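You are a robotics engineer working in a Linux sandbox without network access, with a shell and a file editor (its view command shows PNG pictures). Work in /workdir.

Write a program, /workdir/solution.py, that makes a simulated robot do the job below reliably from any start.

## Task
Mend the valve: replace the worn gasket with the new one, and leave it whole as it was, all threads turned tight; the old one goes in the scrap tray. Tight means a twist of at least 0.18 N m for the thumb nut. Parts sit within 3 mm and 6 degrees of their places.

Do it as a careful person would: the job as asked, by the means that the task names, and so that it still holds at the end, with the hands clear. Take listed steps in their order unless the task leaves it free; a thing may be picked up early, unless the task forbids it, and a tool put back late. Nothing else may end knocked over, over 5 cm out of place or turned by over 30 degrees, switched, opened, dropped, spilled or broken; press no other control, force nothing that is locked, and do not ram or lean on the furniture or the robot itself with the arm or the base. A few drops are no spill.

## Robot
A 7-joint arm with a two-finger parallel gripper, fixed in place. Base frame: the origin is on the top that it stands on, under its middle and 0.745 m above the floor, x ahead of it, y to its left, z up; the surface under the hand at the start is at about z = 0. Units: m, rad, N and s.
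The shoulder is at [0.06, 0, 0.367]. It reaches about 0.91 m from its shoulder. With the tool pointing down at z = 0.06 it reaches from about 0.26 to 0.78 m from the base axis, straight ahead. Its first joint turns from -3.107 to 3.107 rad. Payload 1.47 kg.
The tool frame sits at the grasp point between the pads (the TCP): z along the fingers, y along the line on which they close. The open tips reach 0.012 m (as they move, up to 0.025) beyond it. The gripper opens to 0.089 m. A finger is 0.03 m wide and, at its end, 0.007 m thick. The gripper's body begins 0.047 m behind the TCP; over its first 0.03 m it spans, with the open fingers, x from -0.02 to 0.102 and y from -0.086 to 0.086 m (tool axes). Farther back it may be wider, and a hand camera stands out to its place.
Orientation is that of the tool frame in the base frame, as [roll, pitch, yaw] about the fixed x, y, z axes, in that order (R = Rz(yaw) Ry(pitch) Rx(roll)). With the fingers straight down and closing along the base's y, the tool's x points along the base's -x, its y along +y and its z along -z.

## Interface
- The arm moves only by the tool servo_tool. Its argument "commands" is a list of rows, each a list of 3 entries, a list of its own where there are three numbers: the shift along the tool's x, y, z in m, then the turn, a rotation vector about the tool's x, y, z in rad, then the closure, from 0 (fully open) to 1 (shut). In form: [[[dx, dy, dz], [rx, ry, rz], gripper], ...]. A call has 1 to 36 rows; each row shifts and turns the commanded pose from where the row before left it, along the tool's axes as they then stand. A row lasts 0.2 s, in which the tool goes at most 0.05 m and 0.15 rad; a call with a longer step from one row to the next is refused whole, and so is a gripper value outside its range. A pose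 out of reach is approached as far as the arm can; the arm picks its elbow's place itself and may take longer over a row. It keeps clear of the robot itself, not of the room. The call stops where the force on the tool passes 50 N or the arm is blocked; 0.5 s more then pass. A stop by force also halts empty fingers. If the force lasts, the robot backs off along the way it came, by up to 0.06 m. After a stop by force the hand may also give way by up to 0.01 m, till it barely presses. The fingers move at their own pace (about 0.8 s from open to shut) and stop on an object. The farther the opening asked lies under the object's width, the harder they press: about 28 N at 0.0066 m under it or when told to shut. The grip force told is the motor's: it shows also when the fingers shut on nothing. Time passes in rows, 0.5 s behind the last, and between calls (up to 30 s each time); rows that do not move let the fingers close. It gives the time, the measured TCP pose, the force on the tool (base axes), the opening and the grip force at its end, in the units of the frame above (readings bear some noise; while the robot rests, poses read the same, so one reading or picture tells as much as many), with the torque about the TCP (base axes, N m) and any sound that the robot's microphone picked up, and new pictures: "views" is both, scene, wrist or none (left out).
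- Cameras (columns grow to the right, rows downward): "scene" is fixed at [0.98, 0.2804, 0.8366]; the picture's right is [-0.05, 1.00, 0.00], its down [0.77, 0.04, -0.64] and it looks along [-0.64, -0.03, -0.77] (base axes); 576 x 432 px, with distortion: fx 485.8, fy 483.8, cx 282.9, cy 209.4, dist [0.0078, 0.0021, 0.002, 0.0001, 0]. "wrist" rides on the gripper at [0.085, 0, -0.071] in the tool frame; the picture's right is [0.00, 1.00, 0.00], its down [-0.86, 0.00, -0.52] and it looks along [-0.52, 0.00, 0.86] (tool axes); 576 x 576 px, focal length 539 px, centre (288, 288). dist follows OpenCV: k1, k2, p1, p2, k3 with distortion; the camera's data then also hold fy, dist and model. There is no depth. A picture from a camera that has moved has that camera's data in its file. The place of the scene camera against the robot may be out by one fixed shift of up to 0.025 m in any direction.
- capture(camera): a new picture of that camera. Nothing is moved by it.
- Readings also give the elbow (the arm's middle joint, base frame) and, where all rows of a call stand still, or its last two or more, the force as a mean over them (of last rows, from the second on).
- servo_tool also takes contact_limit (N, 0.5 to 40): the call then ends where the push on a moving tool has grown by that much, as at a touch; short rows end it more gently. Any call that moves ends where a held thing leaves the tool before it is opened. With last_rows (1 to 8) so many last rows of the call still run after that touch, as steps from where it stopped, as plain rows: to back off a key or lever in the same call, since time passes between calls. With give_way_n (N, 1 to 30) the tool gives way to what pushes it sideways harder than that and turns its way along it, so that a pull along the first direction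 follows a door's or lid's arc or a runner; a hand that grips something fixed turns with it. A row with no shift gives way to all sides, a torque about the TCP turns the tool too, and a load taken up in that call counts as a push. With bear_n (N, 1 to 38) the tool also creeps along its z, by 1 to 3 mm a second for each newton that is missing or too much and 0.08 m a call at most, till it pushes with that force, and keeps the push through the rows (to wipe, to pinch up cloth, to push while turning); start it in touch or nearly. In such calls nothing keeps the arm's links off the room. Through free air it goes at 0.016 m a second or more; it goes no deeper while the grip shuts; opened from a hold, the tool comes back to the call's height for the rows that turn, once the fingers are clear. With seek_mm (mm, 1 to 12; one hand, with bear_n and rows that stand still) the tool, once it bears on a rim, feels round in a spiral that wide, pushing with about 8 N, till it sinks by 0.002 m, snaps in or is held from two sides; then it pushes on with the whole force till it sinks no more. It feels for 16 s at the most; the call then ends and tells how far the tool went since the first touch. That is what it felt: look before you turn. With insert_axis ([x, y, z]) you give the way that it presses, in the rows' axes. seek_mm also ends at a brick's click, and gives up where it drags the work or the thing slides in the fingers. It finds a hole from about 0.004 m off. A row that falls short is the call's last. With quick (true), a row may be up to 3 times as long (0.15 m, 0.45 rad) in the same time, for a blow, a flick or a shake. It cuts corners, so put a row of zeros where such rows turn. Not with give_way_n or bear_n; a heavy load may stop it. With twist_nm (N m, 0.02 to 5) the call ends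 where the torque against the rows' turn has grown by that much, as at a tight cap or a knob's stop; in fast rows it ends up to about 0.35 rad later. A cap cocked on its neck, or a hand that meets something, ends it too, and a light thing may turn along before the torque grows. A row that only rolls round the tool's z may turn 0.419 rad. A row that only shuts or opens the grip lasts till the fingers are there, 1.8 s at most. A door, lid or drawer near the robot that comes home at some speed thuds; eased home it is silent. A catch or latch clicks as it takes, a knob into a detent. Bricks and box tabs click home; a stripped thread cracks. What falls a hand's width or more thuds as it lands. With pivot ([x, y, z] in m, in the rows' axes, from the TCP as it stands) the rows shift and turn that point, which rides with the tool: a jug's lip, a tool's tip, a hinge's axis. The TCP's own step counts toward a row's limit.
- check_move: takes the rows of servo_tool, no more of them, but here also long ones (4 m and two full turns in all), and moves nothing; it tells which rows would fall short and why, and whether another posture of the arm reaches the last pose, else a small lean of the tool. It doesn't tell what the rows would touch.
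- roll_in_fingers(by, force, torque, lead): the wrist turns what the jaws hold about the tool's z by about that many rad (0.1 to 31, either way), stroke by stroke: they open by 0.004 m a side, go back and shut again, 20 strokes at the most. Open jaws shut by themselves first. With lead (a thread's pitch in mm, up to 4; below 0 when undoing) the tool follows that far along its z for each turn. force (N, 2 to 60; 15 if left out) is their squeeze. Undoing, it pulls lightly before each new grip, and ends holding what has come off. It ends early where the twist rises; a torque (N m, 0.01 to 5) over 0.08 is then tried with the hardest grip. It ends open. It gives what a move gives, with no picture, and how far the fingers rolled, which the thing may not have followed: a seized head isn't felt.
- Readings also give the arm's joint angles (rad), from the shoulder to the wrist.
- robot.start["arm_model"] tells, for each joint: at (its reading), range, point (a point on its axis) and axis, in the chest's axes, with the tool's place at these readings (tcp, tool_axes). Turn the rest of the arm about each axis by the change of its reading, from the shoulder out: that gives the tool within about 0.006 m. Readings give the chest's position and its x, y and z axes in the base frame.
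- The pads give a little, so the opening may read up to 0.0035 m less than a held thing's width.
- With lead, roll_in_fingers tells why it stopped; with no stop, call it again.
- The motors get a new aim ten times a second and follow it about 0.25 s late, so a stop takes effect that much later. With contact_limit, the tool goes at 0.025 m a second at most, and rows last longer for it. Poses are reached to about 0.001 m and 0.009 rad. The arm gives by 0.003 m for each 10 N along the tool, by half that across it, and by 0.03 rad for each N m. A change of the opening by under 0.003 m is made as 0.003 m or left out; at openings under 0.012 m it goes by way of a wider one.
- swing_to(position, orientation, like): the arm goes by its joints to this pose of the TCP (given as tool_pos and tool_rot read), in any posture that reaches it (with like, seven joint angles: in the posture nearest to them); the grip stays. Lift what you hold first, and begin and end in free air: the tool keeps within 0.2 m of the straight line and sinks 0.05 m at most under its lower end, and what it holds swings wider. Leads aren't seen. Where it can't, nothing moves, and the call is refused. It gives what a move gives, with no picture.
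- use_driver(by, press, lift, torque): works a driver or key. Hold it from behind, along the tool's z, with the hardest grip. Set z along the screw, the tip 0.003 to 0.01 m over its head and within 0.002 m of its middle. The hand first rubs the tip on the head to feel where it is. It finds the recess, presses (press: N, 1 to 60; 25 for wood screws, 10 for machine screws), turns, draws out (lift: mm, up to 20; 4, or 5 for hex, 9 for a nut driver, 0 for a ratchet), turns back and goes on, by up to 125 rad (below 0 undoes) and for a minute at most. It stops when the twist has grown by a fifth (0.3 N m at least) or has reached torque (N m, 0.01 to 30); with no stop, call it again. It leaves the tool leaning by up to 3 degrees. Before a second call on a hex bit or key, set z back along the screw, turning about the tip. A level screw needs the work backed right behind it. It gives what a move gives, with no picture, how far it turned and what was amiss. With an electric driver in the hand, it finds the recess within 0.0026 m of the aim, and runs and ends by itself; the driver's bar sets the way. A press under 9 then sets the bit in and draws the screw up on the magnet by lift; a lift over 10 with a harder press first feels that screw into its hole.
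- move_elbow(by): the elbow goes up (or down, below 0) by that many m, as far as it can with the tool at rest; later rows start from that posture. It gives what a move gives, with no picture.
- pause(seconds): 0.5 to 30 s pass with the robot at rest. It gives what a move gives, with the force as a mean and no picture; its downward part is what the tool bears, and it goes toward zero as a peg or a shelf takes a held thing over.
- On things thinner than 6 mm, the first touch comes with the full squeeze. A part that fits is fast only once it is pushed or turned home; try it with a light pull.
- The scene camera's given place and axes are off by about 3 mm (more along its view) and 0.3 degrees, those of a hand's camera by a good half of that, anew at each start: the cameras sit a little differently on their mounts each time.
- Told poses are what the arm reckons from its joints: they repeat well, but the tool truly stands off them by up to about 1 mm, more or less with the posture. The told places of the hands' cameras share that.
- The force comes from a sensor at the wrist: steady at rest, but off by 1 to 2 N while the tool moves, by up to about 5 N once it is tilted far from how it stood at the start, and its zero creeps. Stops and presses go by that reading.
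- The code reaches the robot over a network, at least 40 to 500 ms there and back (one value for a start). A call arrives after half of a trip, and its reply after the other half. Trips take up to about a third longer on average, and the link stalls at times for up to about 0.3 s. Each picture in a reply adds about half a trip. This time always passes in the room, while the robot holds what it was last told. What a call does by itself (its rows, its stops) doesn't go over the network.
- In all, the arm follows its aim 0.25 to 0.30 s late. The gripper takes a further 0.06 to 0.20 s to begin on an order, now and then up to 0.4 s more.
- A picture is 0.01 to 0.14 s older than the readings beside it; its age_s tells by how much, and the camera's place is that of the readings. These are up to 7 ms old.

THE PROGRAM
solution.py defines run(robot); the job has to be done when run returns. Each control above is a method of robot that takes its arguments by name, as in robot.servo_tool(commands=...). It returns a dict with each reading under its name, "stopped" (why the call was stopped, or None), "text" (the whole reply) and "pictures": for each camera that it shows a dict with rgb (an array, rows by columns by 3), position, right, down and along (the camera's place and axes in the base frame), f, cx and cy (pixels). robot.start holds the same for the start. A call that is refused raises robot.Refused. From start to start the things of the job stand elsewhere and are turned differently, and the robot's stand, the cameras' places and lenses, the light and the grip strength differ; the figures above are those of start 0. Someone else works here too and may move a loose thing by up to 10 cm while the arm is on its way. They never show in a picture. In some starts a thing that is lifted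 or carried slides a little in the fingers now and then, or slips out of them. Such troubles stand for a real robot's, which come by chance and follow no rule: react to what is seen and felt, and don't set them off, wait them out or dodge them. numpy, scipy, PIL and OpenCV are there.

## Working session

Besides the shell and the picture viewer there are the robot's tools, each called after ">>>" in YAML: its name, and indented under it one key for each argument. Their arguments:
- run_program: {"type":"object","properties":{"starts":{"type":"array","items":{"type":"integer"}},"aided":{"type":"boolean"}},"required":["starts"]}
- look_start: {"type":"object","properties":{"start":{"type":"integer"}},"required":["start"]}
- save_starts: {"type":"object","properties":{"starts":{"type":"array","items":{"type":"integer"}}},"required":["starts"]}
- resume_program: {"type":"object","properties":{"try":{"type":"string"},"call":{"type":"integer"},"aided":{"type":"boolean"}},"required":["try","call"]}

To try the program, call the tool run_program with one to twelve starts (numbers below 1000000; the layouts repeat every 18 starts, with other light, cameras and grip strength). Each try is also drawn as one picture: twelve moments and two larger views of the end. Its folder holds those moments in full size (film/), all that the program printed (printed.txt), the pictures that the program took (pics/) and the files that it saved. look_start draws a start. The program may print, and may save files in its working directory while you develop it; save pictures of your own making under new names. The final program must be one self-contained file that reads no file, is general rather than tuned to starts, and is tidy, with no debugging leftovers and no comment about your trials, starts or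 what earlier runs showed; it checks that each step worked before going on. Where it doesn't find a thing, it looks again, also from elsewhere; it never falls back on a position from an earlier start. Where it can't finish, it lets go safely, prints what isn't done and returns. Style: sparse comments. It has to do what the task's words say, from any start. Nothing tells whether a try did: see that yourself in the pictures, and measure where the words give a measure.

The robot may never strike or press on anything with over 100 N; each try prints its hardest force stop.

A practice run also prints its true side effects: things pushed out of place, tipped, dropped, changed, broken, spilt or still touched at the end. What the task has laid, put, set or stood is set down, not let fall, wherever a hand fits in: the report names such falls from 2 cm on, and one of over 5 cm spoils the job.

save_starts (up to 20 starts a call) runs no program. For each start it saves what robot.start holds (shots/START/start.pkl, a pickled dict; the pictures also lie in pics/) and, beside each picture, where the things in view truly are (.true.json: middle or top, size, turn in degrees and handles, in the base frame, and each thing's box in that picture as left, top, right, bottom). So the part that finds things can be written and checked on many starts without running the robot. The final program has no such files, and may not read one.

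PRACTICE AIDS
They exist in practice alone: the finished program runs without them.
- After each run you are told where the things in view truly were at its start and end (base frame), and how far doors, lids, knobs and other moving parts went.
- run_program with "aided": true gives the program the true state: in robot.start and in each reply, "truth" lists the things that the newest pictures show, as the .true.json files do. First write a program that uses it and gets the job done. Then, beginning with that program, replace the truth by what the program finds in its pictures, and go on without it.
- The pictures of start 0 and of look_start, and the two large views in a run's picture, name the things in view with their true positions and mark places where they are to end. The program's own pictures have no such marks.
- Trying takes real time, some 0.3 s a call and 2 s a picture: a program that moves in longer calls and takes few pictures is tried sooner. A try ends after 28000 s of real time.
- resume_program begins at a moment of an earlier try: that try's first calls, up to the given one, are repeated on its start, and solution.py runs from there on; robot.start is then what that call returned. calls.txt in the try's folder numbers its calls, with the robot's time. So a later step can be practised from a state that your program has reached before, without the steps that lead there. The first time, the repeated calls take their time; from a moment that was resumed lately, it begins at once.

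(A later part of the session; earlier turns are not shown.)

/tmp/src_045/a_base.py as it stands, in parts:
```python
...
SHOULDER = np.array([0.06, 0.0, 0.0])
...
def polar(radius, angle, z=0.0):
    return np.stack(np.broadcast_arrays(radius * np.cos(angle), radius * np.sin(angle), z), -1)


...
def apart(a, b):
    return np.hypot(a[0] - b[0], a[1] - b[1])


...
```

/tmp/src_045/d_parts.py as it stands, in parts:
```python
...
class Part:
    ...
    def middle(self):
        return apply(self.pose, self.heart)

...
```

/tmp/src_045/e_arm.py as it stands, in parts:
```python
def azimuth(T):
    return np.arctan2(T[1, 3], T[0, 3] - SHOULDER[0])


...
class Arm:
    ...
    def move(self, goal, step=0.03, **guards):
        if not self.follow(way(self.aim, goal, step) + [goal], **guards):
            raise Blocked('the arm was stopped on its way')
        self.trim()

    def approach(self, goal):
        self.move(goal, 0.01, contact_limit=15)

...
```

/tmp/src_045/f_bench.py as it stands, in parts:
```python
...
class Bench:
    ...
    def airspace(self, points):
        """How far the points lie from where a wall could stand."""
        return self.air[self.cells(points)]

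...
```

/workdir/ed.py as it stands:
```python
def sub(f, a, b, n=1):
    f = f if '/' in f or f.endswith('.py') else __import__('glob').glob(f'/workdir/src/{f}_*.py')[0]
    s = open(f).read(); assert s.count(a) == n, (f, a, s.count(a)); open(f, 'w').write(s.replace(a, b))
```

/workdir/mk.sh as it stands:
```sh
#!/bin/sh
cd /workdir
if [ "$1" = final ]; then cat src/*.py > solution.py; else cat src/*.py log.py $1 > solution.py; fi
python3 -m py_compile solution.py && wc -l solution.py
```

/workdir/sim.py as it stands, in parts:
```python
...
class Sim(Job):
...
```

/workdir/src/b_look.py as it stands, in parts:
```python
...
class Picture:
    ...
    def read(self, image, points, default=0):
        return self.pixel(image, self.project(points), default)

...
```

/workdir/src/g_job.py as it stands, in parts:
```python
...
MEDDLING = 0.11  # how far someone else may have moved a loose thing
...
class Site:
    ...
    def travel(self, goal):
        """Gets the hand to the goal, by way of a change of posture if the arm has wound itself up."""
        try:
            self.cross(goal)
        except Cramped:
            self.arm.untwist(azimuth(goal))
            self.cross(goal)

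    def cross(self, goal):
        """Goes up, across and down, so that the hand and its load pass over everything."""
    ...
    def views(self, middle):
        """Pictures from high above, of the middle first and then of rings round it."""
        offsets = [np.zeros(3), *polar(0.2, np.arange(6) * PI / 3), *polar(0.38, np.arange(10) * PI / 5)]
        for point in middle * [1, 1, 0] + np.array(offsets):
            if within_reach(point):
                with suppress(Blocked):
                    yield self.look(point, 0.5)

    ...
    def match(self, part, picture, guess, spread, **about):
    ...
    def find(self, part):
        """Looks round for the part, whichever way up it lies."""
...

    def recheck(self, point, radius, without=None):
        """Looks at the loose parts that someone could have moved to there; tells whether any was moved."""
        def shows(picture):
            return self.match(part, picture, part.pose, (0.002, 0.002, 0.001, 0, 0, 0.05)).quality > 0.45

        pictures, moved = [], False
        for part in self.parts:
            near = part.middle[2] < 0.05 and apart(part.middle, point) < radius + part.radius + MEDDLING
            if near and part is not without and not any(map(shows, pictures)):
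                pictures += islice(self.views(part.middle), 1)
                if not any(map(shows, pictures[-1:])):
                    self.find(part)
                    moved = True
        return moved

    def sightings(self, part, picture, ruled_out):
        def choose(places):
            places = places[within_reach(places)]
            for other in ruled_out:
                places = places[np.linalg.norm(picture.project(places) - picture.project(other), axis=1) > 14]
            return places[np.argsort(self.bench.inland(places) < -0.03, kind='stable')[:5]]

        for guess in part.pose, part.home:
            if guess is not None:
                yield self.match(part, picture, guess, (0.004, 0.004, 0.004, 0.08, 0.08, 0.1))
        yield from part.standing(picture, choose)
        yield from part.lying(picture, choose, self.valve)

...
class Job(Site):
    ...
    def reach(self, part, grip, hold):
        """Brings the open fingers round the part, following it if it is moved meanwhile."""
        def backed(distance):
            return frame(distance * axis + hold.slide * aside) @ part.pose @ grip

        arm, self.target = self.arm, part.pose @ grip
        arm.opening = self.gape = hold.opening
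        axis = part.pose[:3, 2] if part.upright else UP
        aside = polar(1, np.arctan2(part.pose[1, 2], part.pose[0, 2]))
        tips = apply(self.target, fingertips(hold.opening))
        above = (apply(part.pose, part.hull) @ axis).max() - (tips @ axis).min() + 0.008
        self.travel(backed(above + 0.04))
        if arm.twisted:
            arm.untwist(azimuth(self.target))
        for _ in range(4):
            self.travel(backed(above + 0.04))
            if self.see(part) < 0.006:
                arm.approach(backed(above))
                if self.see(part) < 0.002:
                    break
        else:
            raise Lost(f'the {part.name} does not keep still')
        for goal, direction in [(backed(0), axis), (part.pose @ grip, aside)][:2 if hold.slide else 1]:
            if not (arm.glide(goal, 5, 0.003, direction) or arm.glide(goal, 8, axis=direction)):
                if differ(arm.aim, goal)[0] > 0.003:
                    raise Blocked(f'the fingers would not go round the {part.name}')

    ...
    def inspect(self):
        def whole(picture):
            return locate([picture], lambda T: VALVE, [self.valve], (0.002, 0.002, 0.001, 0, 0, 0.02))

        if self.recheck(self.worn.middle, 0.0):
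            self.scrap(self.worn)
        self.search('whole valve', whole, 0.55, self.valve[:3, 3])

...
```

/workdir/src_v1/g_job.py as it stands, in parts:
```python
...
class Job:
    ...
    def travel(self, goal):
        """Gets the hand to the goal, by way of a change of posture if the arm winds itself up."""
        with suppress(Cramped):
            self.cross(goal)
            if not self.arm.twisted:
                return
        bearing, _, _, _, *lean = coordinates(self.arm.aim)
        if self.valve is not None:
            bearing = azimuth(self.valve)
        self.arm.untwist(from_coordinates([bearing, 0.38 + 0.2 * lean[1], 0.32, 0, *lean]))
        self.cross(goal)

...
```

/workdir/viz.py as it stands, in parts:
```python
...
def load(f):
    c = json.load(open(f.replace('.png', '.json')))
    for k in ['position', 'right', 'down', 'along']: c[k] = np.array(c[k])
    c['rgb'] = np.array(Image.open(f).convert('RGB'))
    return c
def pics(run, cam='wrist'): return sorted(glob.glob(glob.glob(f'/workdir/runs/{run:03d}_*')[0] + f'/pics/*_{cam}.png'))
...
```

View /workdir/runs/046_start98/film.png

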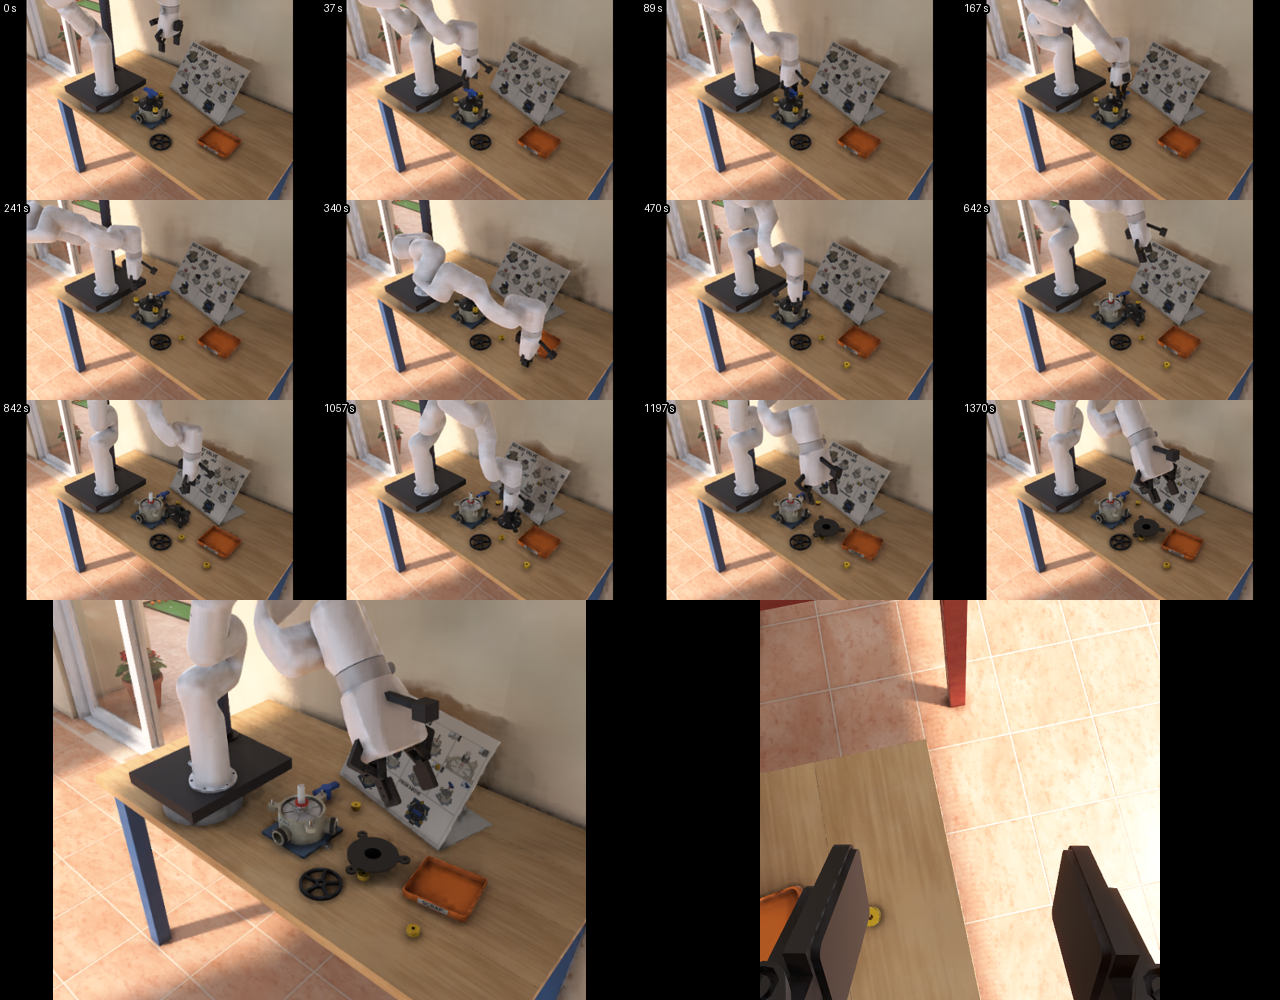

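```bash
cd /workdir && cat > /tmp/t48.py <<'EOF'
import pickle, glob, sys
for s in (92, 93, 94, 96):
    d = f'/workdir/runs/046_start{s}'
    meta = pickle.load(open(glob.glob(d + '/**/pics.pkl', recursive=True)[0], 'rb'))
    last = None
    for m in meta:
        for t in m.get('truth') or []:
            if 'scrap' in t['name'] and 'top' in t or t['name'] == 'valve scrap':
                v = (tuple(t.get('top', t.get('centre'))), t['yaw'])
                if last is None or abs(v[1] - last[1]) > 1 or max(abs(a - b) for a, b in zip(v[0], last[0])) > 0.002:
                    print(s, 'between', last and lastn, m['n'], v)
                last, lastn = v, m['n']
EOF
python3 /tmp/t48.py; for s in 92 93 94 96; do echo == $s; grep -A22 "TURNOVER lid" runs/046_start$s/log.txt | grep -v recheck | cut -c1-220 | head -24; done
```

```text
92 between None 4 ((0.435, 0.647, 0.004), 45.0)
92 between 164 210 ((0.452, 0.671, 0.004), 59.0)
93 between None 1 ((0.435, 0.576, 0.004), 45.0)
93 between 241 246 ((0.453, 0.599, 0.004), 32.0)
93 between 266 277 ((0.455, 0.599, 0.004), 32.0)
94 between None 1 ((0.47, 0.612, 0.004), 45.0)
94 between 227 251 ((0.474, 0.615, 0.004), 42.0)
96 between None 1 ((0.506, 0.576, 0.004), 45.0)
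96 between 191 226 ((0.511, 0.584, 0.004), 49.0)
== 92
197  648.0 TURNOVER lid
198  653.2     at [0.78 0.66 0.4  0.   0.5 ] over 0.40 [ 0.74  0.26  0.04  1.7  -0.02  0.68  0.01]
200  658.0     at [1.2  0.59 0.4  0.   0.4 ] over 0.40 [ 0.95  0.1   0.27  1.87 -0.04  0.78  0.03]
201  658.0   reach lid [ 1.15  0.62  0.06  0.96  0.   -0.34 -0.  ] awk 0.89
204  678.0     at [ 1.15  0.62  0.12  0.96 -0.34] over 0.40 [ 1.11  0.98  0.21  1.16 -0.45  1.28 -0.66]
204  678.0     at [ 1.15  0.62  0.12  0.96 -0.34] over 0.00 [ 1.11  0.98  0.21  1.16 -0.45  1.28 -0.66]
205  678.0   see lid #48 [0.78] shift 1.5 [356.8, 499.1, 41.9] [-0.2, 0.4, 104.0] 
207  682.0   see lid #49 [0.7] shift 0.5 [356.8, 499.6, 41.8] [-0.2, 0.4, 104.2] 
210  687.3   hand lid #50 [0.6, 0.58] chg [0.0, 0.0, 0.6] [-0.2, 0.0, -0.1] w 0.0248 27.6 | true [0.35, 0.51, 0.02] yaw -149.0 tilt 180 err [14.0, -22.3, 1.5] dyaw -65.4
214  703.6     at [ 0.96  0.55  0.16 -1.31  1.44] over 0.16 [ 1.54  1.55 -0.32  0.81  2.11 -1.48 -0.83]
217  712.3   turned [404.5, 436.6, 56.1] [-28.1, 48.4, -50.0] lean 77 hand [ 0.96  0.55  0.14 -1.31  0.    1.44  0.  ]
217  712.3 FIND lid
219  721.1     at [0.89 0.58 0.4  0.   0.4 ] over 0.40 [ 0.68  0.64  0.43  0.98  2.83 -1.18 -2.98]
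220  721.1   EXAMINE lid [405.5, 434.8, 0.6] [0.0, -0.0, 70.1] lean 0 | true [0.393, 0.441, 0.02] yaw 70.0 tilt 0 err [-0.6, -1.4, 0.6] dyaw 0.1
221  724.6     servo_tool {} z 0.3949 F [0.0, 0.4, -0.3] T -0.03 w 0.0889 ['out of reach, approached as far as the arm can: row 2 (row 2: the arm is stretched; short by 0.012 m and 0.017 rad)'] 
221  724.6 RAISE CRAMPED a pose is out of reach
221  724.6 UNTWIST [0.853, 0.937, 0.428, 0.429, 2.744, -1.461, -3.007] [ 0.92  0.6   0.39 -0.03 -0.    0.35 -0.  ]
224  732.4 SWING [0.901, -0.096, 0.056, 2.142, 0.016, 0.749, -0.014]
226  743.5     at [ 0.96  0.61  0.19 -0.06  0.3 ] over 0.40 [ 0.94  0.47  0.03  1.94 -0.08  0.43  0.13]
228  746.4     at [ 0.94  0.51  0.19 -0.04  0.3 ] over 0.19 [ 0.9   0.19  0.04  2.36 -0.08  0.29  0.11]
230  749.2     at [0.8  0.57 0.19 0.1  0.3 ] over 0.19 [ 0.72  0.37  0.07  2.09  0.02  0.38 -0.13]
231  749.2     make_out 3 q 0.80 ('[405.7, 435.7, 1.0] [-0.0, 0.1, 70.1]', 'lean 0', 'bottom 0.8') # [52, 53, 54]
== 93
256  729.5 TURNOVER lid
256  729.5     at [1.27 0.63 0.4  0.   0.4 ] over 0.00 [ 1.48  0.23 -0.23  1.7   0.07  0.82 -0.04]
257  729.5   reach lid [ 0.97  0.61  0.06 -1.6   0.02 -0.7  -0.01] awk 0.65
260  751.1     at [ 0.97  0.61  0.12 -1.6  -0.7 ] over 0.40 [ 0.92  0.86 -0.24  1.48  0.96  1.2   0.82]
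260  751.1     at [ 0.97  0.61  0.12 -1.6  -0.7 ] over 0.00 [ 0.92  0.86 -0.24  1.48  0.96  1.2   0.82]
261  751.1   see lid #64 [0.35] shift 1.0 [336.4, 547.8, 41.0] [0.8, 0.5, 109.2] | true [0.324, 0.543, 0.02] yaw -66.0 tilt 180 err [25.4, 10.8, 1.0] dyaw 175.2
263  754.1   see lid #65 [0.41] shift 0.6 [336.5, 547.2, 40.8] [0.8, 0.5, 107.6] | true [0.324, 0.543, 0.02] yaw -66.0 tilt 180 err [25.5, 10.2, 0.8] dyaw 173.6
266  758.0   hand lid #66 [0.55, 0.61] chg [0.7, 0.3, 0.7] [0.9, -1.0, 0.1] w 0.0248 27.8 | true [0.324, 0.543, 0.02] yaw -68.0 tilt 180 err [25.4, 9.7, 0.0] dyaw 55.3
271  777.9     at [0.91 0.5  0.13 1.53 1.44] over 0.17 [-0.48  1.64  1.18  1.72 -0.1   1.14 -1.93]
274  785.4   turned [320.1, 438.5, 49.0] [-23.9, 41.3, 110.0] lean 56 hand [ 0.91  0.5   0.11  1.53 -0.    1.44 -0.  ]
274  785.4 FIND lid
276  794.4     at [1.05 0.57 0.39 0.   0.3 ] over 0.39 [-1.06 -0.18  2.04  1.84  0.22  0.93 -0.14]
277  794.4   EXAMINE lid [313.9, 418.2, 0.5] [0.0, -0.0, 6.5] lean 0 | true [0.313, 0.43, 0.02] yaw 6.0 tilt 0 err [-0.5, 2.1, 0.5] dyaw 0.5
279  806.4     at [ 1.08  0.55  0.19 -0.06  0.3 ] over 0.39 [-1.29 -0.42  2.38  2.16  0.62  0.43 -0.39]
281  808.5     at [ 1.09  0.44  0.19 -0.06  0.3 ] over 0.19 [-0.82 -0.06  1.93  2.59  0.12  0.23 -0.01]
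283  810.6     at [0.91 0.5  0.19 0.12 0.3 ] over 0.19 [-1.35 -0.28  2.28  2.35  0.66  0.37 -0.62]
284  810.6     make_out 3 q 0.71 ('[313.5, 417.8, -0.2] [0.3, -0.0, 6.4]', 'lean 0', 'bottom -0.4') # [68, 69, 70]
284  810.6   examined True
284  810.6   found #67 [0.18, 0.32] [313.5, 417.8, 0.0] [0.0, -0.0, 126.4] lean 0 | true [0.313, 0.43, 0.02] yaw 6.0 tilt 0 err [-0.9, 1.7, 0.0] dyaw 120.4
284  810.6   reach lid [ 1.03  0.49  0.05  1.44  0.   -0.    0.  ] awk 0.14
286  842.9     at [ 1.03  0.49  0.11  1.44 -0.  ] over 0.19 [-1.56 -0.51  2.59  2.15  0.46  0.6  -1.76]
286  842.9 UNTWIST [-1.555, -0.508, 2.588, 2.149, 0.463, 0.604, -1.765] [ 1.03  0.49  0.11  1.44  0.   -0.   -0.  ]
== 94
239  746.4 TURNOVER lid
241  774.7     at [0.89 0.61 0.4  0.   0.4 ] over 0.40 [ 0.3   0.19  0.64  1.79 -0.16  0.8   0.1 ]
242  774.7   reach lid [ 0.97  0.61  0.06 -1.6  -0.   -0.69  0.  ] awk 1.08
245  796.4     at [ 0.97  0.61  0.12 -1.6  -0.69] over 0.40 [0.38 0.94 0.51 1.49 0.33 0.96 1.15]
245  796.4     at [ 0.97  0.61  0.12 -1.6  -0.69] over 0.00 [0.38 0.94 0.51 1.49 0.33 0.96 1.15]
246  796.4   see lid #60 [0.69] shift 1.0 [342.2, 553.0, 41.7] [-0.3, -0.5, 173.4] 
248  800.0   see lid #61 [0.59] shift 0.4 [342.1, 552.8, 41.9] [-0.3, -0.5, 173.4] 
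251  804.7   hand lid #62 [0.53, 0.5] chg [-0.1, -0.2, 1.3] [0.8, 0.5, -0.1] w 0.0248 27.8 | true [0.329, 0.547, 0.02] yaw -67.0 tilt 180 err [26.4, 11.3, 1.7] dyaw -105.9
255  821.0     at [ 1.19  0.51  0.14 -0.49  1.32] over 0.19 [ 1.32  0.5   0.15  2.45 -2.33  1.23  2.95]
258  829.1   turned [291.9, 513.4, 53.3] [-25.6, -44.3, -109.8] lean 63 hand [ 1.19  0.51  0.12 -0.49  0.    1.32 -0.  ]
258  829.1 FIND lid
260  836.7     at [1.14 0.59 0.4  0.   0.4 ] over 0.40 [ 1.41  0.1  -0.28  1.87  0.04  0.77 -0.03]
261  836.7   EXAMINE lid [317.5, 501.0, 0.6] [0.0, -0.0, 88.0] lean 0 | true [0.324, 0.488, 0.02] yaw -152.0 tilt 0 err [0.1, 0.7, 0.6] dyaw -120.0
263  849.6     at [ 1.14  0.62  0.19 -0.04  0.3 ] over 0.40 [ 1.35  0.52 -0.22  1.88  0.18  0.46 -0.08]
265  852.4     at [ 1.16  0.52  0.19 -0.06  0.3 ] over 0.19 [ 1.43  0.24 -0.26  2.31  0.1   0.3  -0.  ]
267  855.1     at [0.99 0.57 0.19 0.11 0.3 ] over 0.19 [ 1.21  0.37 -0.22  2.1   0.27  0.39 -0.32]
268  855.1     make_out 3 q 0.70 ('[317.5, 501.0, 0.0] [-0.1, -0.2, 88.0]', 'lean 0', 'bottom -0.2') # [64, 65, 66]
268  855.1   examined True
268  855.1   found #63 [0.2, 0.25] [317.5, 501.0, 0.0] [0.0, -0.0, -152.0] lean 0 | true [0.324, 0.488, 0.02] yaw -152.0 tilt 0 err [0.1, 0.6, -0.0] dyaw -0.0
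268  855.1   reach lid [ 1.1   0.56  0.05  1.75  0.   -0.    0.  ] awk 0.17
270  888.6     at [ 1.1   0.56  0.11  1.75 -0.  ] over 0.19 [ 1.04  0.62  0.06  1.84 -0.06  0.69 -1.72]
272  891.3     at [ 1.1   0.56  0.11  1.75 -0.  ] over 0.11 [ 1.03  0.62  0.06  1.85 -0.05  0.68 -1.71]
== 96
237  636.9 TURNOVER lid
239  666.7     at [0.94 0.62 0.4  0.   0.4 ] over 0.40 [ 0.87  0.19  0.08  1.75 -0.03  0.81  0.02]
242  671.4     at [0.51 0.51 0.39 0.   0.3 ] over 0.40 [ 0.62 -0.11 -0.1   2.07 -0.02  0.88  0.01]
243  671.4   reach lid [ 0.83  0.52  0.05  1.46 -0.01 -0.7   0.  ] awk 0.15
246  691.3     at [ 0.83  0.52  0.12  1.46 -0.7 ] over 0.39 [ 1.07  0.67  0.01  1.8  -0.76  1.1  -0.7 ]
246  691.3     at [ 0.83  0.52  0.12  1.46 -0.7 ] over 0.00 [ 1.07  0.67  0.01  1.8  -0.76  1.1  -0.7 ]
247  691.3   see lid #59 [0.49] shift 0.9 [467.8, 316.5, 41.0] [0.5, 0.1, 89.3] | true [0.463, 0.303, 0.02] yaw -19.0 tilt 180 err [9.5, 26.7, 1.0] dyaw 108.3
249  694.2   see lid #60 [0.53] shift 1.2 [466.9, 316.4, 40.3] [0.5, 0.1, 89.6] | true [0.463, 0.303, 0.02] yaw -19.0 tilt 180 err [8.6, 26.7, 0.3] dyaw 108.6
252  698.4   hand lid #61 [0.44, 0.48] chg [-0.1, 0.2, -0.2] [0.1, 0.4, -0.0] w 0.0248 28.0 | true [0.463, 0.303, 0.02] yaw -19.0 tilt 180 err [8.7, 26.8, 0.7] dyaw -162.8
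257  719.2     at [ 0.79  0.54  0.15 -1.49  1.44] over 0.24 [ 1.52  1.05 -0.38  1.55 -0.94  1.46  2.49]
260  726.4   turned [486.9, 347.6, 50.1] [-24.0, -41.8, 169.9] lean 57 hand [ 0.79  0.54  0.12 -1.49 -0.    1.44 -0.  ]
260  726.4 FIND lid
262  735.3     at [0.67 0.61 0.39 0.   0.3 ] over 0.39 [ 1.14  0.26 -0.54  1.66  0.17  0.96 -0.11]
263  735.3   EXAMINE lid [459.5, 349.7, 0.5] [0.0, -0.0, 14.0] lean 0 | true [0.473, 0.346, 0.02] yaw -106.0 tilt 0 err [-0.0, -0.2, 0.5] dyaw 120.0
265  747.4     at [ 0.8   0.58  0.19 -0.08  0.3 ] over 0.39 [ 1.18  0.41 -0.38  2.07  0.27  0.4  -0.09]
267  749.3     at [ 0.74  0.48  0.19 -0.02  0.3 ] over 0.19 [ 1.21  0.13 -0.44  2.46  0.15  0.26 -0.08]
269  751.3     at [0.62 0.56 0.19 0.1  0.3 ] over 0.19 [ 0.99  0.36 -0.37  2.14  0.39  0.39 -0.4 ]
270  751.3     make_out 3 q 0.81 ('[459.7, 349.9, 0.4] [0.0, -0.1, 134.1]', 'lean 0', 'bottom 0.3') # [63, 64, 65]
270  751.3   examined True
270  751.3   found #62 [0.19, 0.27] [459.7, 349.9, 0.0] [0.0, -0.0, 134.1] lean 0 | true [0.473, 0.346, 0.02] yaw -106.0 tilt 0 err [0.1, 0.1, 0.0] dyaw -119.9
270  751.3   reach lid [ 0.72  0.53  0.05  1.62 -0.   -0.    0.  ] awk 0.16
272  784.0     at [ 0.72  0.53  0.11  1.62 -0.  ] over 0.19 [ 0.8   0.54 -0.09  1.99  0.07  0.61 -1.67]
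```

```bash
cd /workdir && cat > /tmp/e48.py <<'EOF'
import sys; sys.path.append('/workdir')
from ed import sub
s = open('/workdir/src/g_job.py').read()
a, b = s.index("    def recheck(self"), s.index("    def sightings(self")
s = s[:a] + '''    def was_moved(self, part, pictures):
        """Whether the part has left its place, by these pictures or one more; if so, it is found anew."""
        def shows(picture):
            return self.match(part, picture, part.pose, (0.002, 0.002, 0.001, 0, 0, 0.05)).quality > 0.45

        if any(map(shows, pictures)):
            return False
        pictures += islice(self.views(part.middle), 1)
        if any(map(shows, pictures[-1:])):
            return False
        self.find(part)
        return True

    def recheck(self, point, radius, part):
        """Looks at the other loose parts that someone could have moved to there; tells whether any was moved."""
        pictures, moved = [], False
        for other in self.parts:
            near = other.middle[2] < 0.05 and apart(other.middle, point) < radius + other.radius + MEDDLING
            if near and apart(other.middle, part.middle) > part.radius:
                with suppress(Stuck):
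                    moved |= self.was_moved(other, pictures)
        return moved

''' + s[b:]
open('/workdir/src/g_job.py', 'w').write(s)
sub('g', "if self.recheck(self.worn.middle, 0.0):", "if self.was_moved(self.worn, []):")
sub('g', """            self.arm.untwist(azimuth(goal))
            self.cross(goal)
""", """            self.untwist(goal)
            self.cross(goal)

    def untwist(self, goal):
        \"\"\"Changes the posture towards the goal, or nearer the valve where the swing needs the room.\"\"\"
        bearing = azimuth(goal)
        if self.bench:
            bearings = np.linspace(bearing, azimuth(self.valve), 8)
            bearing = bearings[np.minimum(self.bench.airspace(SHOULDER + polar(0.5, bearings)), 0.18).argmax()]
        self.arm.untwist(bearing)
""")
sub('g', "arm.untwist(azimuth(self.target))", "self.untwist(self.target)")
sub('e', """        with suppress(Cramped):
            self.move(station)
""", """        with suppress(Cramped):
            self.approach(station)
""")
EOF
python3 /tmp/e48.py && cat > /tmp/t49.py <<'EOF'
import os; os.chdir('/workdir'); import sys; sys.path.append('/workdir'); sys.argv=['x']
src = open('sim.py').read().split("if __name__")[0]; exec(src)
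for k in range(18):
    j = Sim(k); b = np.arange(-2.2, 2.3, 0.4)
    print(k, '%.2f' % azimuth(j.valve), '%.2f' % j.bench.airspace(SHOULDER + polar(0.5, azimuth(j.valve))), np.round(j.bench.airspace(SHOULDER + polar(0.5, b)), 2))
EOF
python3 /tmp/t49.py
```

```text
0 0.85 0.41 [-0.07  0.08  0.28  0.46  0.61  0.71  0.61  0.52  0.34  0.18  0.08 -0.02]
1 1.13 0.42 [-0.04  0.12  0.32  0.5   0.65  0.74  0.55  0.43  0.47  0.29  0.11 -0.01]
2 1.13 0.42 [-0.04  0.12  0.32  0.5   0.65  0.74  0.59  0.47  0.48  0.29  0.14  0.05]
3 1.03 0.42 [-0.09  0.05  0.25  0.43  0.58  0.68  0.53  0.42  0.43  0.24  0.09 -0.01]
4 1.00 0.41 [-0.06  0.08  0.28  0.46  0.61  0.71  0.56  0.46  0.41  0.24  0.13  0.09]
5 -0.81 0.41 [ 0.48  0.61  0.51  0.42  0.36  0.18  0.01 -0.11 -0.14 -0.07 -0.07 -0.15]
6 0.86 0.47 [-0.09  0.02  0.21  0.4   0.54  0.66  0.58  0.49  0.4   0.2   0.04 -0.06]
7 1.03 0.40 [-0.09  0.05  0.25  0.43  0.58  0.68  0.53  0.42  0.41  0.23  0.1   0.04]
8 0.34 0.36 [ 0.33  0.47  0.6   0.66  0.47  0.35  0.34  0.28  0.15  0.09 -0.02 -0.14]
9 -0.62 0.39 [ 0.54  0.66  0.52  0.41  0.39  0.22  0.04 -0.11 -0.15 -0.1  -0.11 -0.15]
10 0.97 0.41 [-0.04  0.13  0.32  0.51  0.66  0.75  0.6   0.5   0.39  0.23  0.13  0.06]
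11 -0.26 0.46 [ 0.72  0.8   0.79  0.71  0.59  0.43  0.24  0.04 -0.12 -0.14 -0.14 -0.09]
12 1.13 0.40 [-0.04  0.13  0.32  0.51  0.66  0.73  0.54  0.42  0.45  0.27  0.12  0.02]
13 1.09 0.43 [-0.02  0.16  0.36  0.55  0.68  0.77  0.58  0.46  0.48  0.29  0.16  0.1 ]
14 1.03 0.40 [-0.09  0.05  0.25  0.43  0.58  0.68  0.5   0.39  0.41  0.22  0.06 -0.04]
15 0.19 0.43 [ 0.72  0.8   0.84  0.82  0.64  0.53  0.43  0.26  0.16  0.04 -0.12 -0.09]
16 1.18 0.39 [-0.06  0.1   0.29  0.48  0.62  0.69  0.51  0.38  0.42  0.28  0.13  0.04]
17 1.18 0.39 [-0.07  0.1   0.29  0.48  0.62  0.71  0.52  0.4   0.43  0.28  0.11 -0.01]
```

```bash
cd /workdir && cat drop.py stress.py > x.py; echo "_N = dict(handle=0, lid=1, rotor=3, worn=2)" >> x.py; ./mk.sh x.py
```

```text
1770 solution.py
```

>>> run_program:
  starts: [91,92,93,94,96,97,98,99]
  aided: true

```text
start 91: the program ran to its end; ended at 1428 s after 585 calls; force stops 0; side effects: none; picture: runs/047_start91/film.png
truly, at the start (base frame, m): new gasket middle [0.381, 0.471, 0.005], turned -51.0 degrees; valve lid middle [0.213, 0.353, 0.1], turned 45.0 degrees; thumb nut middle [0.169, 0.397, 0.095], turned 45.0 degrees; thumb nut middle [0.203, 0.269, 0.096], turned 45.0 degrees; thumb nut middle [0.296, 0.363, 0.096], turned 45.0 degrees; valve handle middle [0.223, 0.343, 0.145], turned 45.0 degrees; valve scrap top [0.435, 0.647, 0.004], turned 45.0 degrees
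truly, at the end (base frame, m): new gasket middle [0.381, 0.471, 0.005], turned -51.0 degrees; valve rotor middle [0.405, 0.355, 0.046], turned 77.0 degrees; valve spring middle [0.405, 0.356, 0.024], turned 110.0 degrees; thrust washer middle [0.45, 0.323, 0.003], turned 27.0 degrees; valve lid middle [0.241, 0.558, 0.02], turned 62.0 degrees; thumb nut middle [0.343, 0.243, 0.01], turned -20.0 degrees; thumb nut middle [0.293, 0.213, 0.01], turned -115.0 degrees; thumb nut middle [0.493, 0.523, 0.01], turned -176.0 degrees; valve handle middle [0.493, 0.443, 0.018], turned 40.0 degrees; worn gasket middle [0.223, 0.343, 0.059], turned 153.0 degrees; valve scrap top [0.435, 0.647, 0.004], turned 45.0 degrees; leaflet middle [-0.059, 0.443, 0.133], turned 43.0 degrees
569 1428.2 END cpu 120 {'FIND': 9, 'UNTWIST': 5, 'CRAMPED': 2, 'slipped': 8, 'TURNOVER': 1}
lid0:0 rotor0:0/0 rotor1: rotor2:0/117/5 worn0:0/0 worn1:12

start 92: the program ran to its end; ended at 1810 s after 630 calls; force stops 0; side effects: valve rotor on the floor; valve spring on the floor; valve washer on the floor; picture: runs/047_start92/film.png
truly, at the start (base frame, m): new gasket middle [0.266, 0.534, 0.005], turned 135.0 degrees; valve lid middle [0.213, 0.353, 0.1], turned 45.0 degrees; thumb nut middle [0.169, 0.397, 0.095], turned 45.0 degrees; thumb nut middle [0.203, 0.269, 0.096], turned 45.0 degrees; thumb nut middle [0.296, 0.363, 0.096], turned 45.0 degrees; valve handle middle [0.223, 0.343, 0.145], turned 45.0 degrees
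truly, at the end (base frame, m): new gasket middle [0.266, 0.534, 0.005], turned 135.0 degrees; valve lid middle [0.418, 0.445, 0.02], turned -20.0 degrees; thumb nut middle [0.243, 0.643, 0.01], turned 145.0 degrees; thumb nut middle [0.182, 0.583, 0.01], turned 136.0 degrees; thumb nut middle [0.552, 0.463, 0.01], turned 107.0 degrees; valve handle middle [0.163, 0.493, 0.018], turned 100.0 degrees; worn gasket middle [0.223, 0.343, 0.059], turned 45.0 degrees; valve scrap top [0.453, 0.665, 0.004], turned 54.0 degrees; leaflet middle [-0.054, 0.562, 0.133], turned 51.0 degrees
620 1809.5 END cpu 276 {'FIND': 7, 'slipped': 5, 'TURNOVER': 1}
lid0:178/0/0 rotor0: FAIL worn0:0 worn1:0/0

start 93: the program ran to its end; ended at 1223 s after 499 calls; force stops 0; side effects: none; picture: runs/047_start93/film.png
truly, at the start (base frame, m): new gasket middle [0.386, 0.32, 0.005], turned -60.0 degrees; valve rotor middle [0.223, 0.272, 0.106], turned 45.0 degrees; valve lid middle [0.213, 0.282, 0.1], turned 45.0 degrees; thumb nut middle [0.169, 0.326, 0.095], turned 45.0 degrees; thumb nut middle [0.203, 0.199, 0.096], turned 45.0 degrees; thumb nut middle [0.296, 0.292, 0.096], turned 45.0 degrees; valve handle middle [0.223, 0.272, 0.145], turned 45.0 degrees; valve scrap top [0.435, 0.576, 0.004], turned 45.0 degrees
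truly, at the end (base frame, m): new gasket middle [0.386, 0.32, 0.005], turned -60.0 degrees; valve rotor middle [0.476, 0.398, 0.043], turned 21.0 degrees; valve spring middle [0.474, 0.398, 0.021], turned 8.0 degrees; thrust washer middle [0.476, 0.398, 0.034], turned -42.0 degrees; valve lid middle [0.305, 0.453, 0.02], turned 40.0 degrees; thumb nut middle [0.363, 0.222, 0.01], turned 53.0 degrees; thumb nut middle [0.574, 0.442, 0.01], turned 57.0 degrees; thumb nut middle [0.534, 0.483, 0.01], turned 101.0 degrees; valve handle middle [0.263, 0.594, 0.018], turned 80.0 degrees; worn gasket middle [0.223, 0.272, 0.059], turned 9.0 degrees; valve scrap top [0.435, 0.576, 0.004], turned 45.0 degrees; leaflet middle [-0.02, 0.464, 0.133], turned 31.0 degrees
489 1222.9 END cpu 83 {'FIND': 6, 'UNTWIST': 2, 'BLOCKED': 1, 'CRAMPED': 1, 'slipped': 5, 'TURNOVER': 1}
lid0: rotor0:9 rotor1:0 rotor2:158/10 worn0:0 worn1:9

start 94: the program ran to its end; ended at 1602 s after 539 calls; force stops 0; side effects: none; picture: runs/047_start94/film.png
truly, at the start (base frame, m): new gasket middle [0.459, 0.361, 0.005], turned 85.0 degrees; valve lid middle [0.248, 0.317, 0.1], turned 45.0 degrees; thumb nut middle [0.204, 0.361, 0.095], turned 45.0 degrees; thumb nut middle [0.238, 0.234, 0.096], turned 45.0 degrees; thumb nut middle [0.332, 0.327, 0.096], turned 45.0 degrees; valve handle middle [0.258, 0.308, 0.145], turned 45.0 degrees; valve scrap top [0.47, 0.612, 0.004], turned 45.0 degrees; leaflet middle [0.108, 0.6, 0.133], turned 48.0 degrees
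truly, at the end (base frame, m): new gasket middle [0.459, 0.361, 0.005], turned 85.0 degrees; valve rotor middle [0.558, 0.438, 0.043], turned 18.0 degrees; valve spring middle [0.56, 0.438, 0.021], turned 18.0 degrees; thrust washer middle [0.559, 0.438, 0.034], turned 46.0 degrees; valve lid middle [0.282, 0.512, 0.02], turned 67.0 degrees; thumb nut middle [0.419, 0.268, 0.01], turned 93.0 degrees; thumb nut middle [0.35, 0.381, 0.01], turned 149.0 degrees; thumb nut middle [0.379, 0.208, 0.01], turned 54.0 degrees; valve handle middle [0.455, 0.492, 0.018], turned 36.0 degrees; worn gasket middle [0.257, 0.308, 0.059], turned -27.0 degrees; valve scrap top [0.47, 0.612, 0.004], turned 45.0 degrees; leaflet middle [0.108, 0.6, 0.133], turned 48.0 degrees
526 1602.1 END cpu 107 {'FIND': 9, 'UNTWIST': 7, 'CRAMPED': 4, 'slipped': 6, 'REFUSED': 1, 'MOVED': 2}
lid0:0 rotor0:0 rotor1:7 rotor2:0/7 worn0:0 worn1:0/0/0

start 96: the program ran to its end; ended at 1195 s after 485 calls; force stops 0; side effects: none; picture: runs/047_start96/film.png
truly, at the start (base frame, m): new gasket middle [0.204, 0.383, 0.005], turned 159.0 degrees; valve rotor middle [0.294, 0.272, 0.106], turned 45.0 degrees; valve lid middle [0.284, 0.282, 0.1], turned 45.0 degrees; thumb nut middle [0.24, 0.326, 0.095], turned 45.0 degrees; thumb nut middle [0.274, 0.199, 0.096], turned 45.0 degrees; thumb nut middle [0.367, 0.292, 0.096], turned 45.0 degrees; valve handle middle [0.294, 0.272, 0.145], turned 45.0 degrees; valve scrap top [0.506, 0.576, 0.004], turned 45.0 degrees; leaflet middle [0.02, 0.486, 0.133], turned 52.0 degrees
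truly, at the end (base frame, m): new gasket middle [0.204, 0.383, 0.005], turned 159.0 degrees; valve rotor middle [0.314, 0.453, 0.043], turned 61.0 degrees; valve spring middle [0.315, 0.452, 0.021], turned 60.0 degrees; thrust washer middle [0.315, 0.453, 0.034], turned 57.0 degrees; valve lid middle [0.475, 0.373, 0.02], turned 40.0 degrees; thumb nut middle [0.404, 0.482, 0.01], turned 113.0 degrees; thumb nut middle [0.454, 0.222, 0.01], turned 112.0 degrees; thumb nut middle [0.404, 0.162, 0.01], turned 50.0 degrees; valve handle middle [0.324, 0.573, 0.018], turned 60.0 degrees; worn gasket middle [0.294, 0.273, 0.059], turned 117.0 degrees; valve scrap top [0.506, 0.576, 0.004], turned 45.0 degrees; leaflet middle [0.02, 0.486, 0.133], turned 52.0 degrees
473 1194.9 END cpu 90 {'FIND': 7, 'UNTWIST': 2, 'CRAMPED': 1, 'slipped': 6}
lid0:0 rotor0: rotor1:0 rotor2:0 worn0:0 worn1:0/0/0

start 97: the program ran to its end; ended at 1624 s after 690 calls; force stops 0; side effects: none; picture: runs/047_start97/film.png
truly, at the start (base frame, m): new gasket middle [0.383, 0.368, 0.005], turned 11.0 degrees; valve rotor middle [0.223, 0.272, 0.106], turned 45.0 degrees; valve lid middle [0.213, 0.282, 0.1], turned 45.0 degrees; thumb nut middle [0.169, 0.326, 0.095], turned 45.0 degrees; thumb nut middle [0.203, 0.199, 0.096], turned 45.0 degrees; thumb nut middle [0.296, 0.292, 0.096], turned 45.0 degrees; valve handle middle [0.223, 0.272, 0.145], turned 45.0 degrees; valve scrap top [0.435, 0.576, 0.004], turned 45.0 degrees; leaflet middle [0.055, 0.551, 0.133], turned 64.0 degrees
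truly, at the end (base frame, m): new gasket middle [0.383, 0.368, 0.005], turned 10.0 degrees; valve rotor middle [0.505, 0.398, 0.043], turned -163.0 degrees; valve spring middle [0.505, 0.399, 0.021], turned 87.0 degrees; thrust washer middle [0.505, 0.398, 0.034], turned 42.0 degrees; valve lid middle [0.241, 0.48, 0.02], turned 60.0 degrees; thumb nut middle [0.283, 0.603, 0.01], turned 136.0 degrees; thumb nut middle [0.333, 0.162, 0.01], turned 64.0 degrees; thumb nut middle [0.473, 0.302, 0.01], turned 142.0 degrees; valve handle middle [0.393, 0.252, 0.018], turned 40.0 degrees; worn gasket middle [0.223, 0.272, 0.059], turned -27.0 degrees; valve scrap top [0.434, 0.578, 0.004], turned 45.0 degrees; leaflet middle [0.055, 0.551, 0.133], turned 64.0 degrees
678 1624.4 END cpu 99 {'FIND': 11, 'UNTWIST': 1, 'BLOCKED': 4, 'slipped': 6, 'TURNOVER': 1}
lid0: rotor0:0/117/0 rotor1:10 rotor2:0 worn0:49/49/48/53/52 worn1:20

start 98: the program ran to its end; ended at 1444 s after 549 calls; force stops 0; side effects: none; picture: runs/047_start98/film.png
truly, at the start (base frame, m): new gasket middle [0.463, -0.026, 0.005], turned 171.0 degrees; valve lid middle [0.3, 0.099, 0.1], turned 0.0 degrees; thumb nut middle [0.3, 0.161, 0.095], turned 0.0 degrees; thumb nut middle [0.234, 0.047, 0.096], turned 0.0 degrees; thumb nut middle [0.366, 0.047, 0.096], turned 0.0 degrees; valve handle middle [0.3, 0.085, 0.145], turned 0.0 degrees; valve scrap top [0.665, 0.15, 0.004], turned 0.0 degrees; leaflet middle [0.421, 0.4, 0.133], turned -14.0 degrees
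truly, at the end (base frame, m): new gasket middle [0.463, -0.026, 0.005], turned 171.0 degrees; valve rotor middle [0.59, -0.015, 0.043], turned -22.0 degrees; valve spring middle [0.588, -0.015, 0.021], turned -22.0 degrees; thrust washer middle [0.59, -0.015, 0.034], turned -14.0 degrees; valve lid middle [0.471, 0.199, 0.02], turned 0.0 degrees; thumb nut middle [0.519, 0.063, 0.01], turned -122.0 degrees; thumb nut middle [0.7, -0.006, 0.01], turned 63.0 degrees; thumb nut middle [0.34, 0.255, 0.01], turned 43.0 degrees; valve handle middle [0.244, 0.306, 0.018], turned 114.0 degrees; worn gasket middle [0.3, 0.085, 0.059], turned -36.0 degrees; valve scrap top [0.665, 0.15, 0.004], turned 0.0 degrees; leaflet middle [0.421, 0.4, 0.133], turned -14.0 degrees
535 1443.6 END cpu 136 {'FIND': 7, 'UNTWIST': 7, 'CRAMPED': 10, 'slipped': 6, 'REFUSED': 2}
lid0:25 rotor0:0 rotor1:0 rotor2:7 worn0:34/24 worn1:0

start 99: the program ran to its end; ended at 1606 s after 617 calls; force stops 0; side effects: none; picture: runs/047_start99/film.png
truly, at the start (base frame, m): new gasket middle [0.364, -0.388, 0.005], turned 171.0 degrees; valve lid middle [0.282, -0.142, 0.1], turned -45.0 degrees; thumb nut middle [0.326, -0.098, 0.095], turned -45.0 degrees; thumb nut middle [0.199, -0.132, 0.096], turned -45.0 degrees; thumb nut middle [0.292, -0.225, 0.096], turned -45.0 degrees; valve handle middle [0.272, -0.152, 0.145], turned -45.0 degrees; valve scrap top [0.576, -0.364, 0.004], turned -45.0 degrees; leaflet middle [0.411, 0.072, 0.133], turned -30.0 degrees; scrap tray middle [0.576, -0.364, 0.011], turned -45.0 degrees
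truly, at the end (base frame, m): new gasket middle [0.364, -0.389, 0.005], turned 171.0 degrees; valve rotor middle [0.258, -0.322, 0.048], turned -3.0 degrees; valve spring middle [0.259, -0.323, 0.026], turned -20.0 degrees; valve lid middle [0.471, -0.202, 0.02], turned -40.0 degrees; thumb nut middle [0.614, -0.206, 0.01], turned 32.0 degrees; thumb nut middle [0.675, -0.242, 0.01], turned 37.0 degrees; thumb nut middle [0.362, -0.292, 0.01], turned 33.0 degrees; valve handle middle [0.452, -0.472, 0.018], turned -60.0 degrees; worn gasket middle [0.273, -0.152, 0.059], turned 134.0 degrees; valve scrap top [0.576, -0.364, 0.004], turned -45.0 degrees; leaflet middle [0.411, 0.072, 0.133], turned -30.0 degrees
603 1605.3 END cpu 123 {'FIND': 8, 'UNTWIST': 2, 'BLOCKED': 1, 'CRAMPED': 2, 'slipped': 7, 'TURNOVER': 2}
lid0: rotor0:0/118/0 rotor1:118/0 rotor2:5 worn0:0 worn1:12
```

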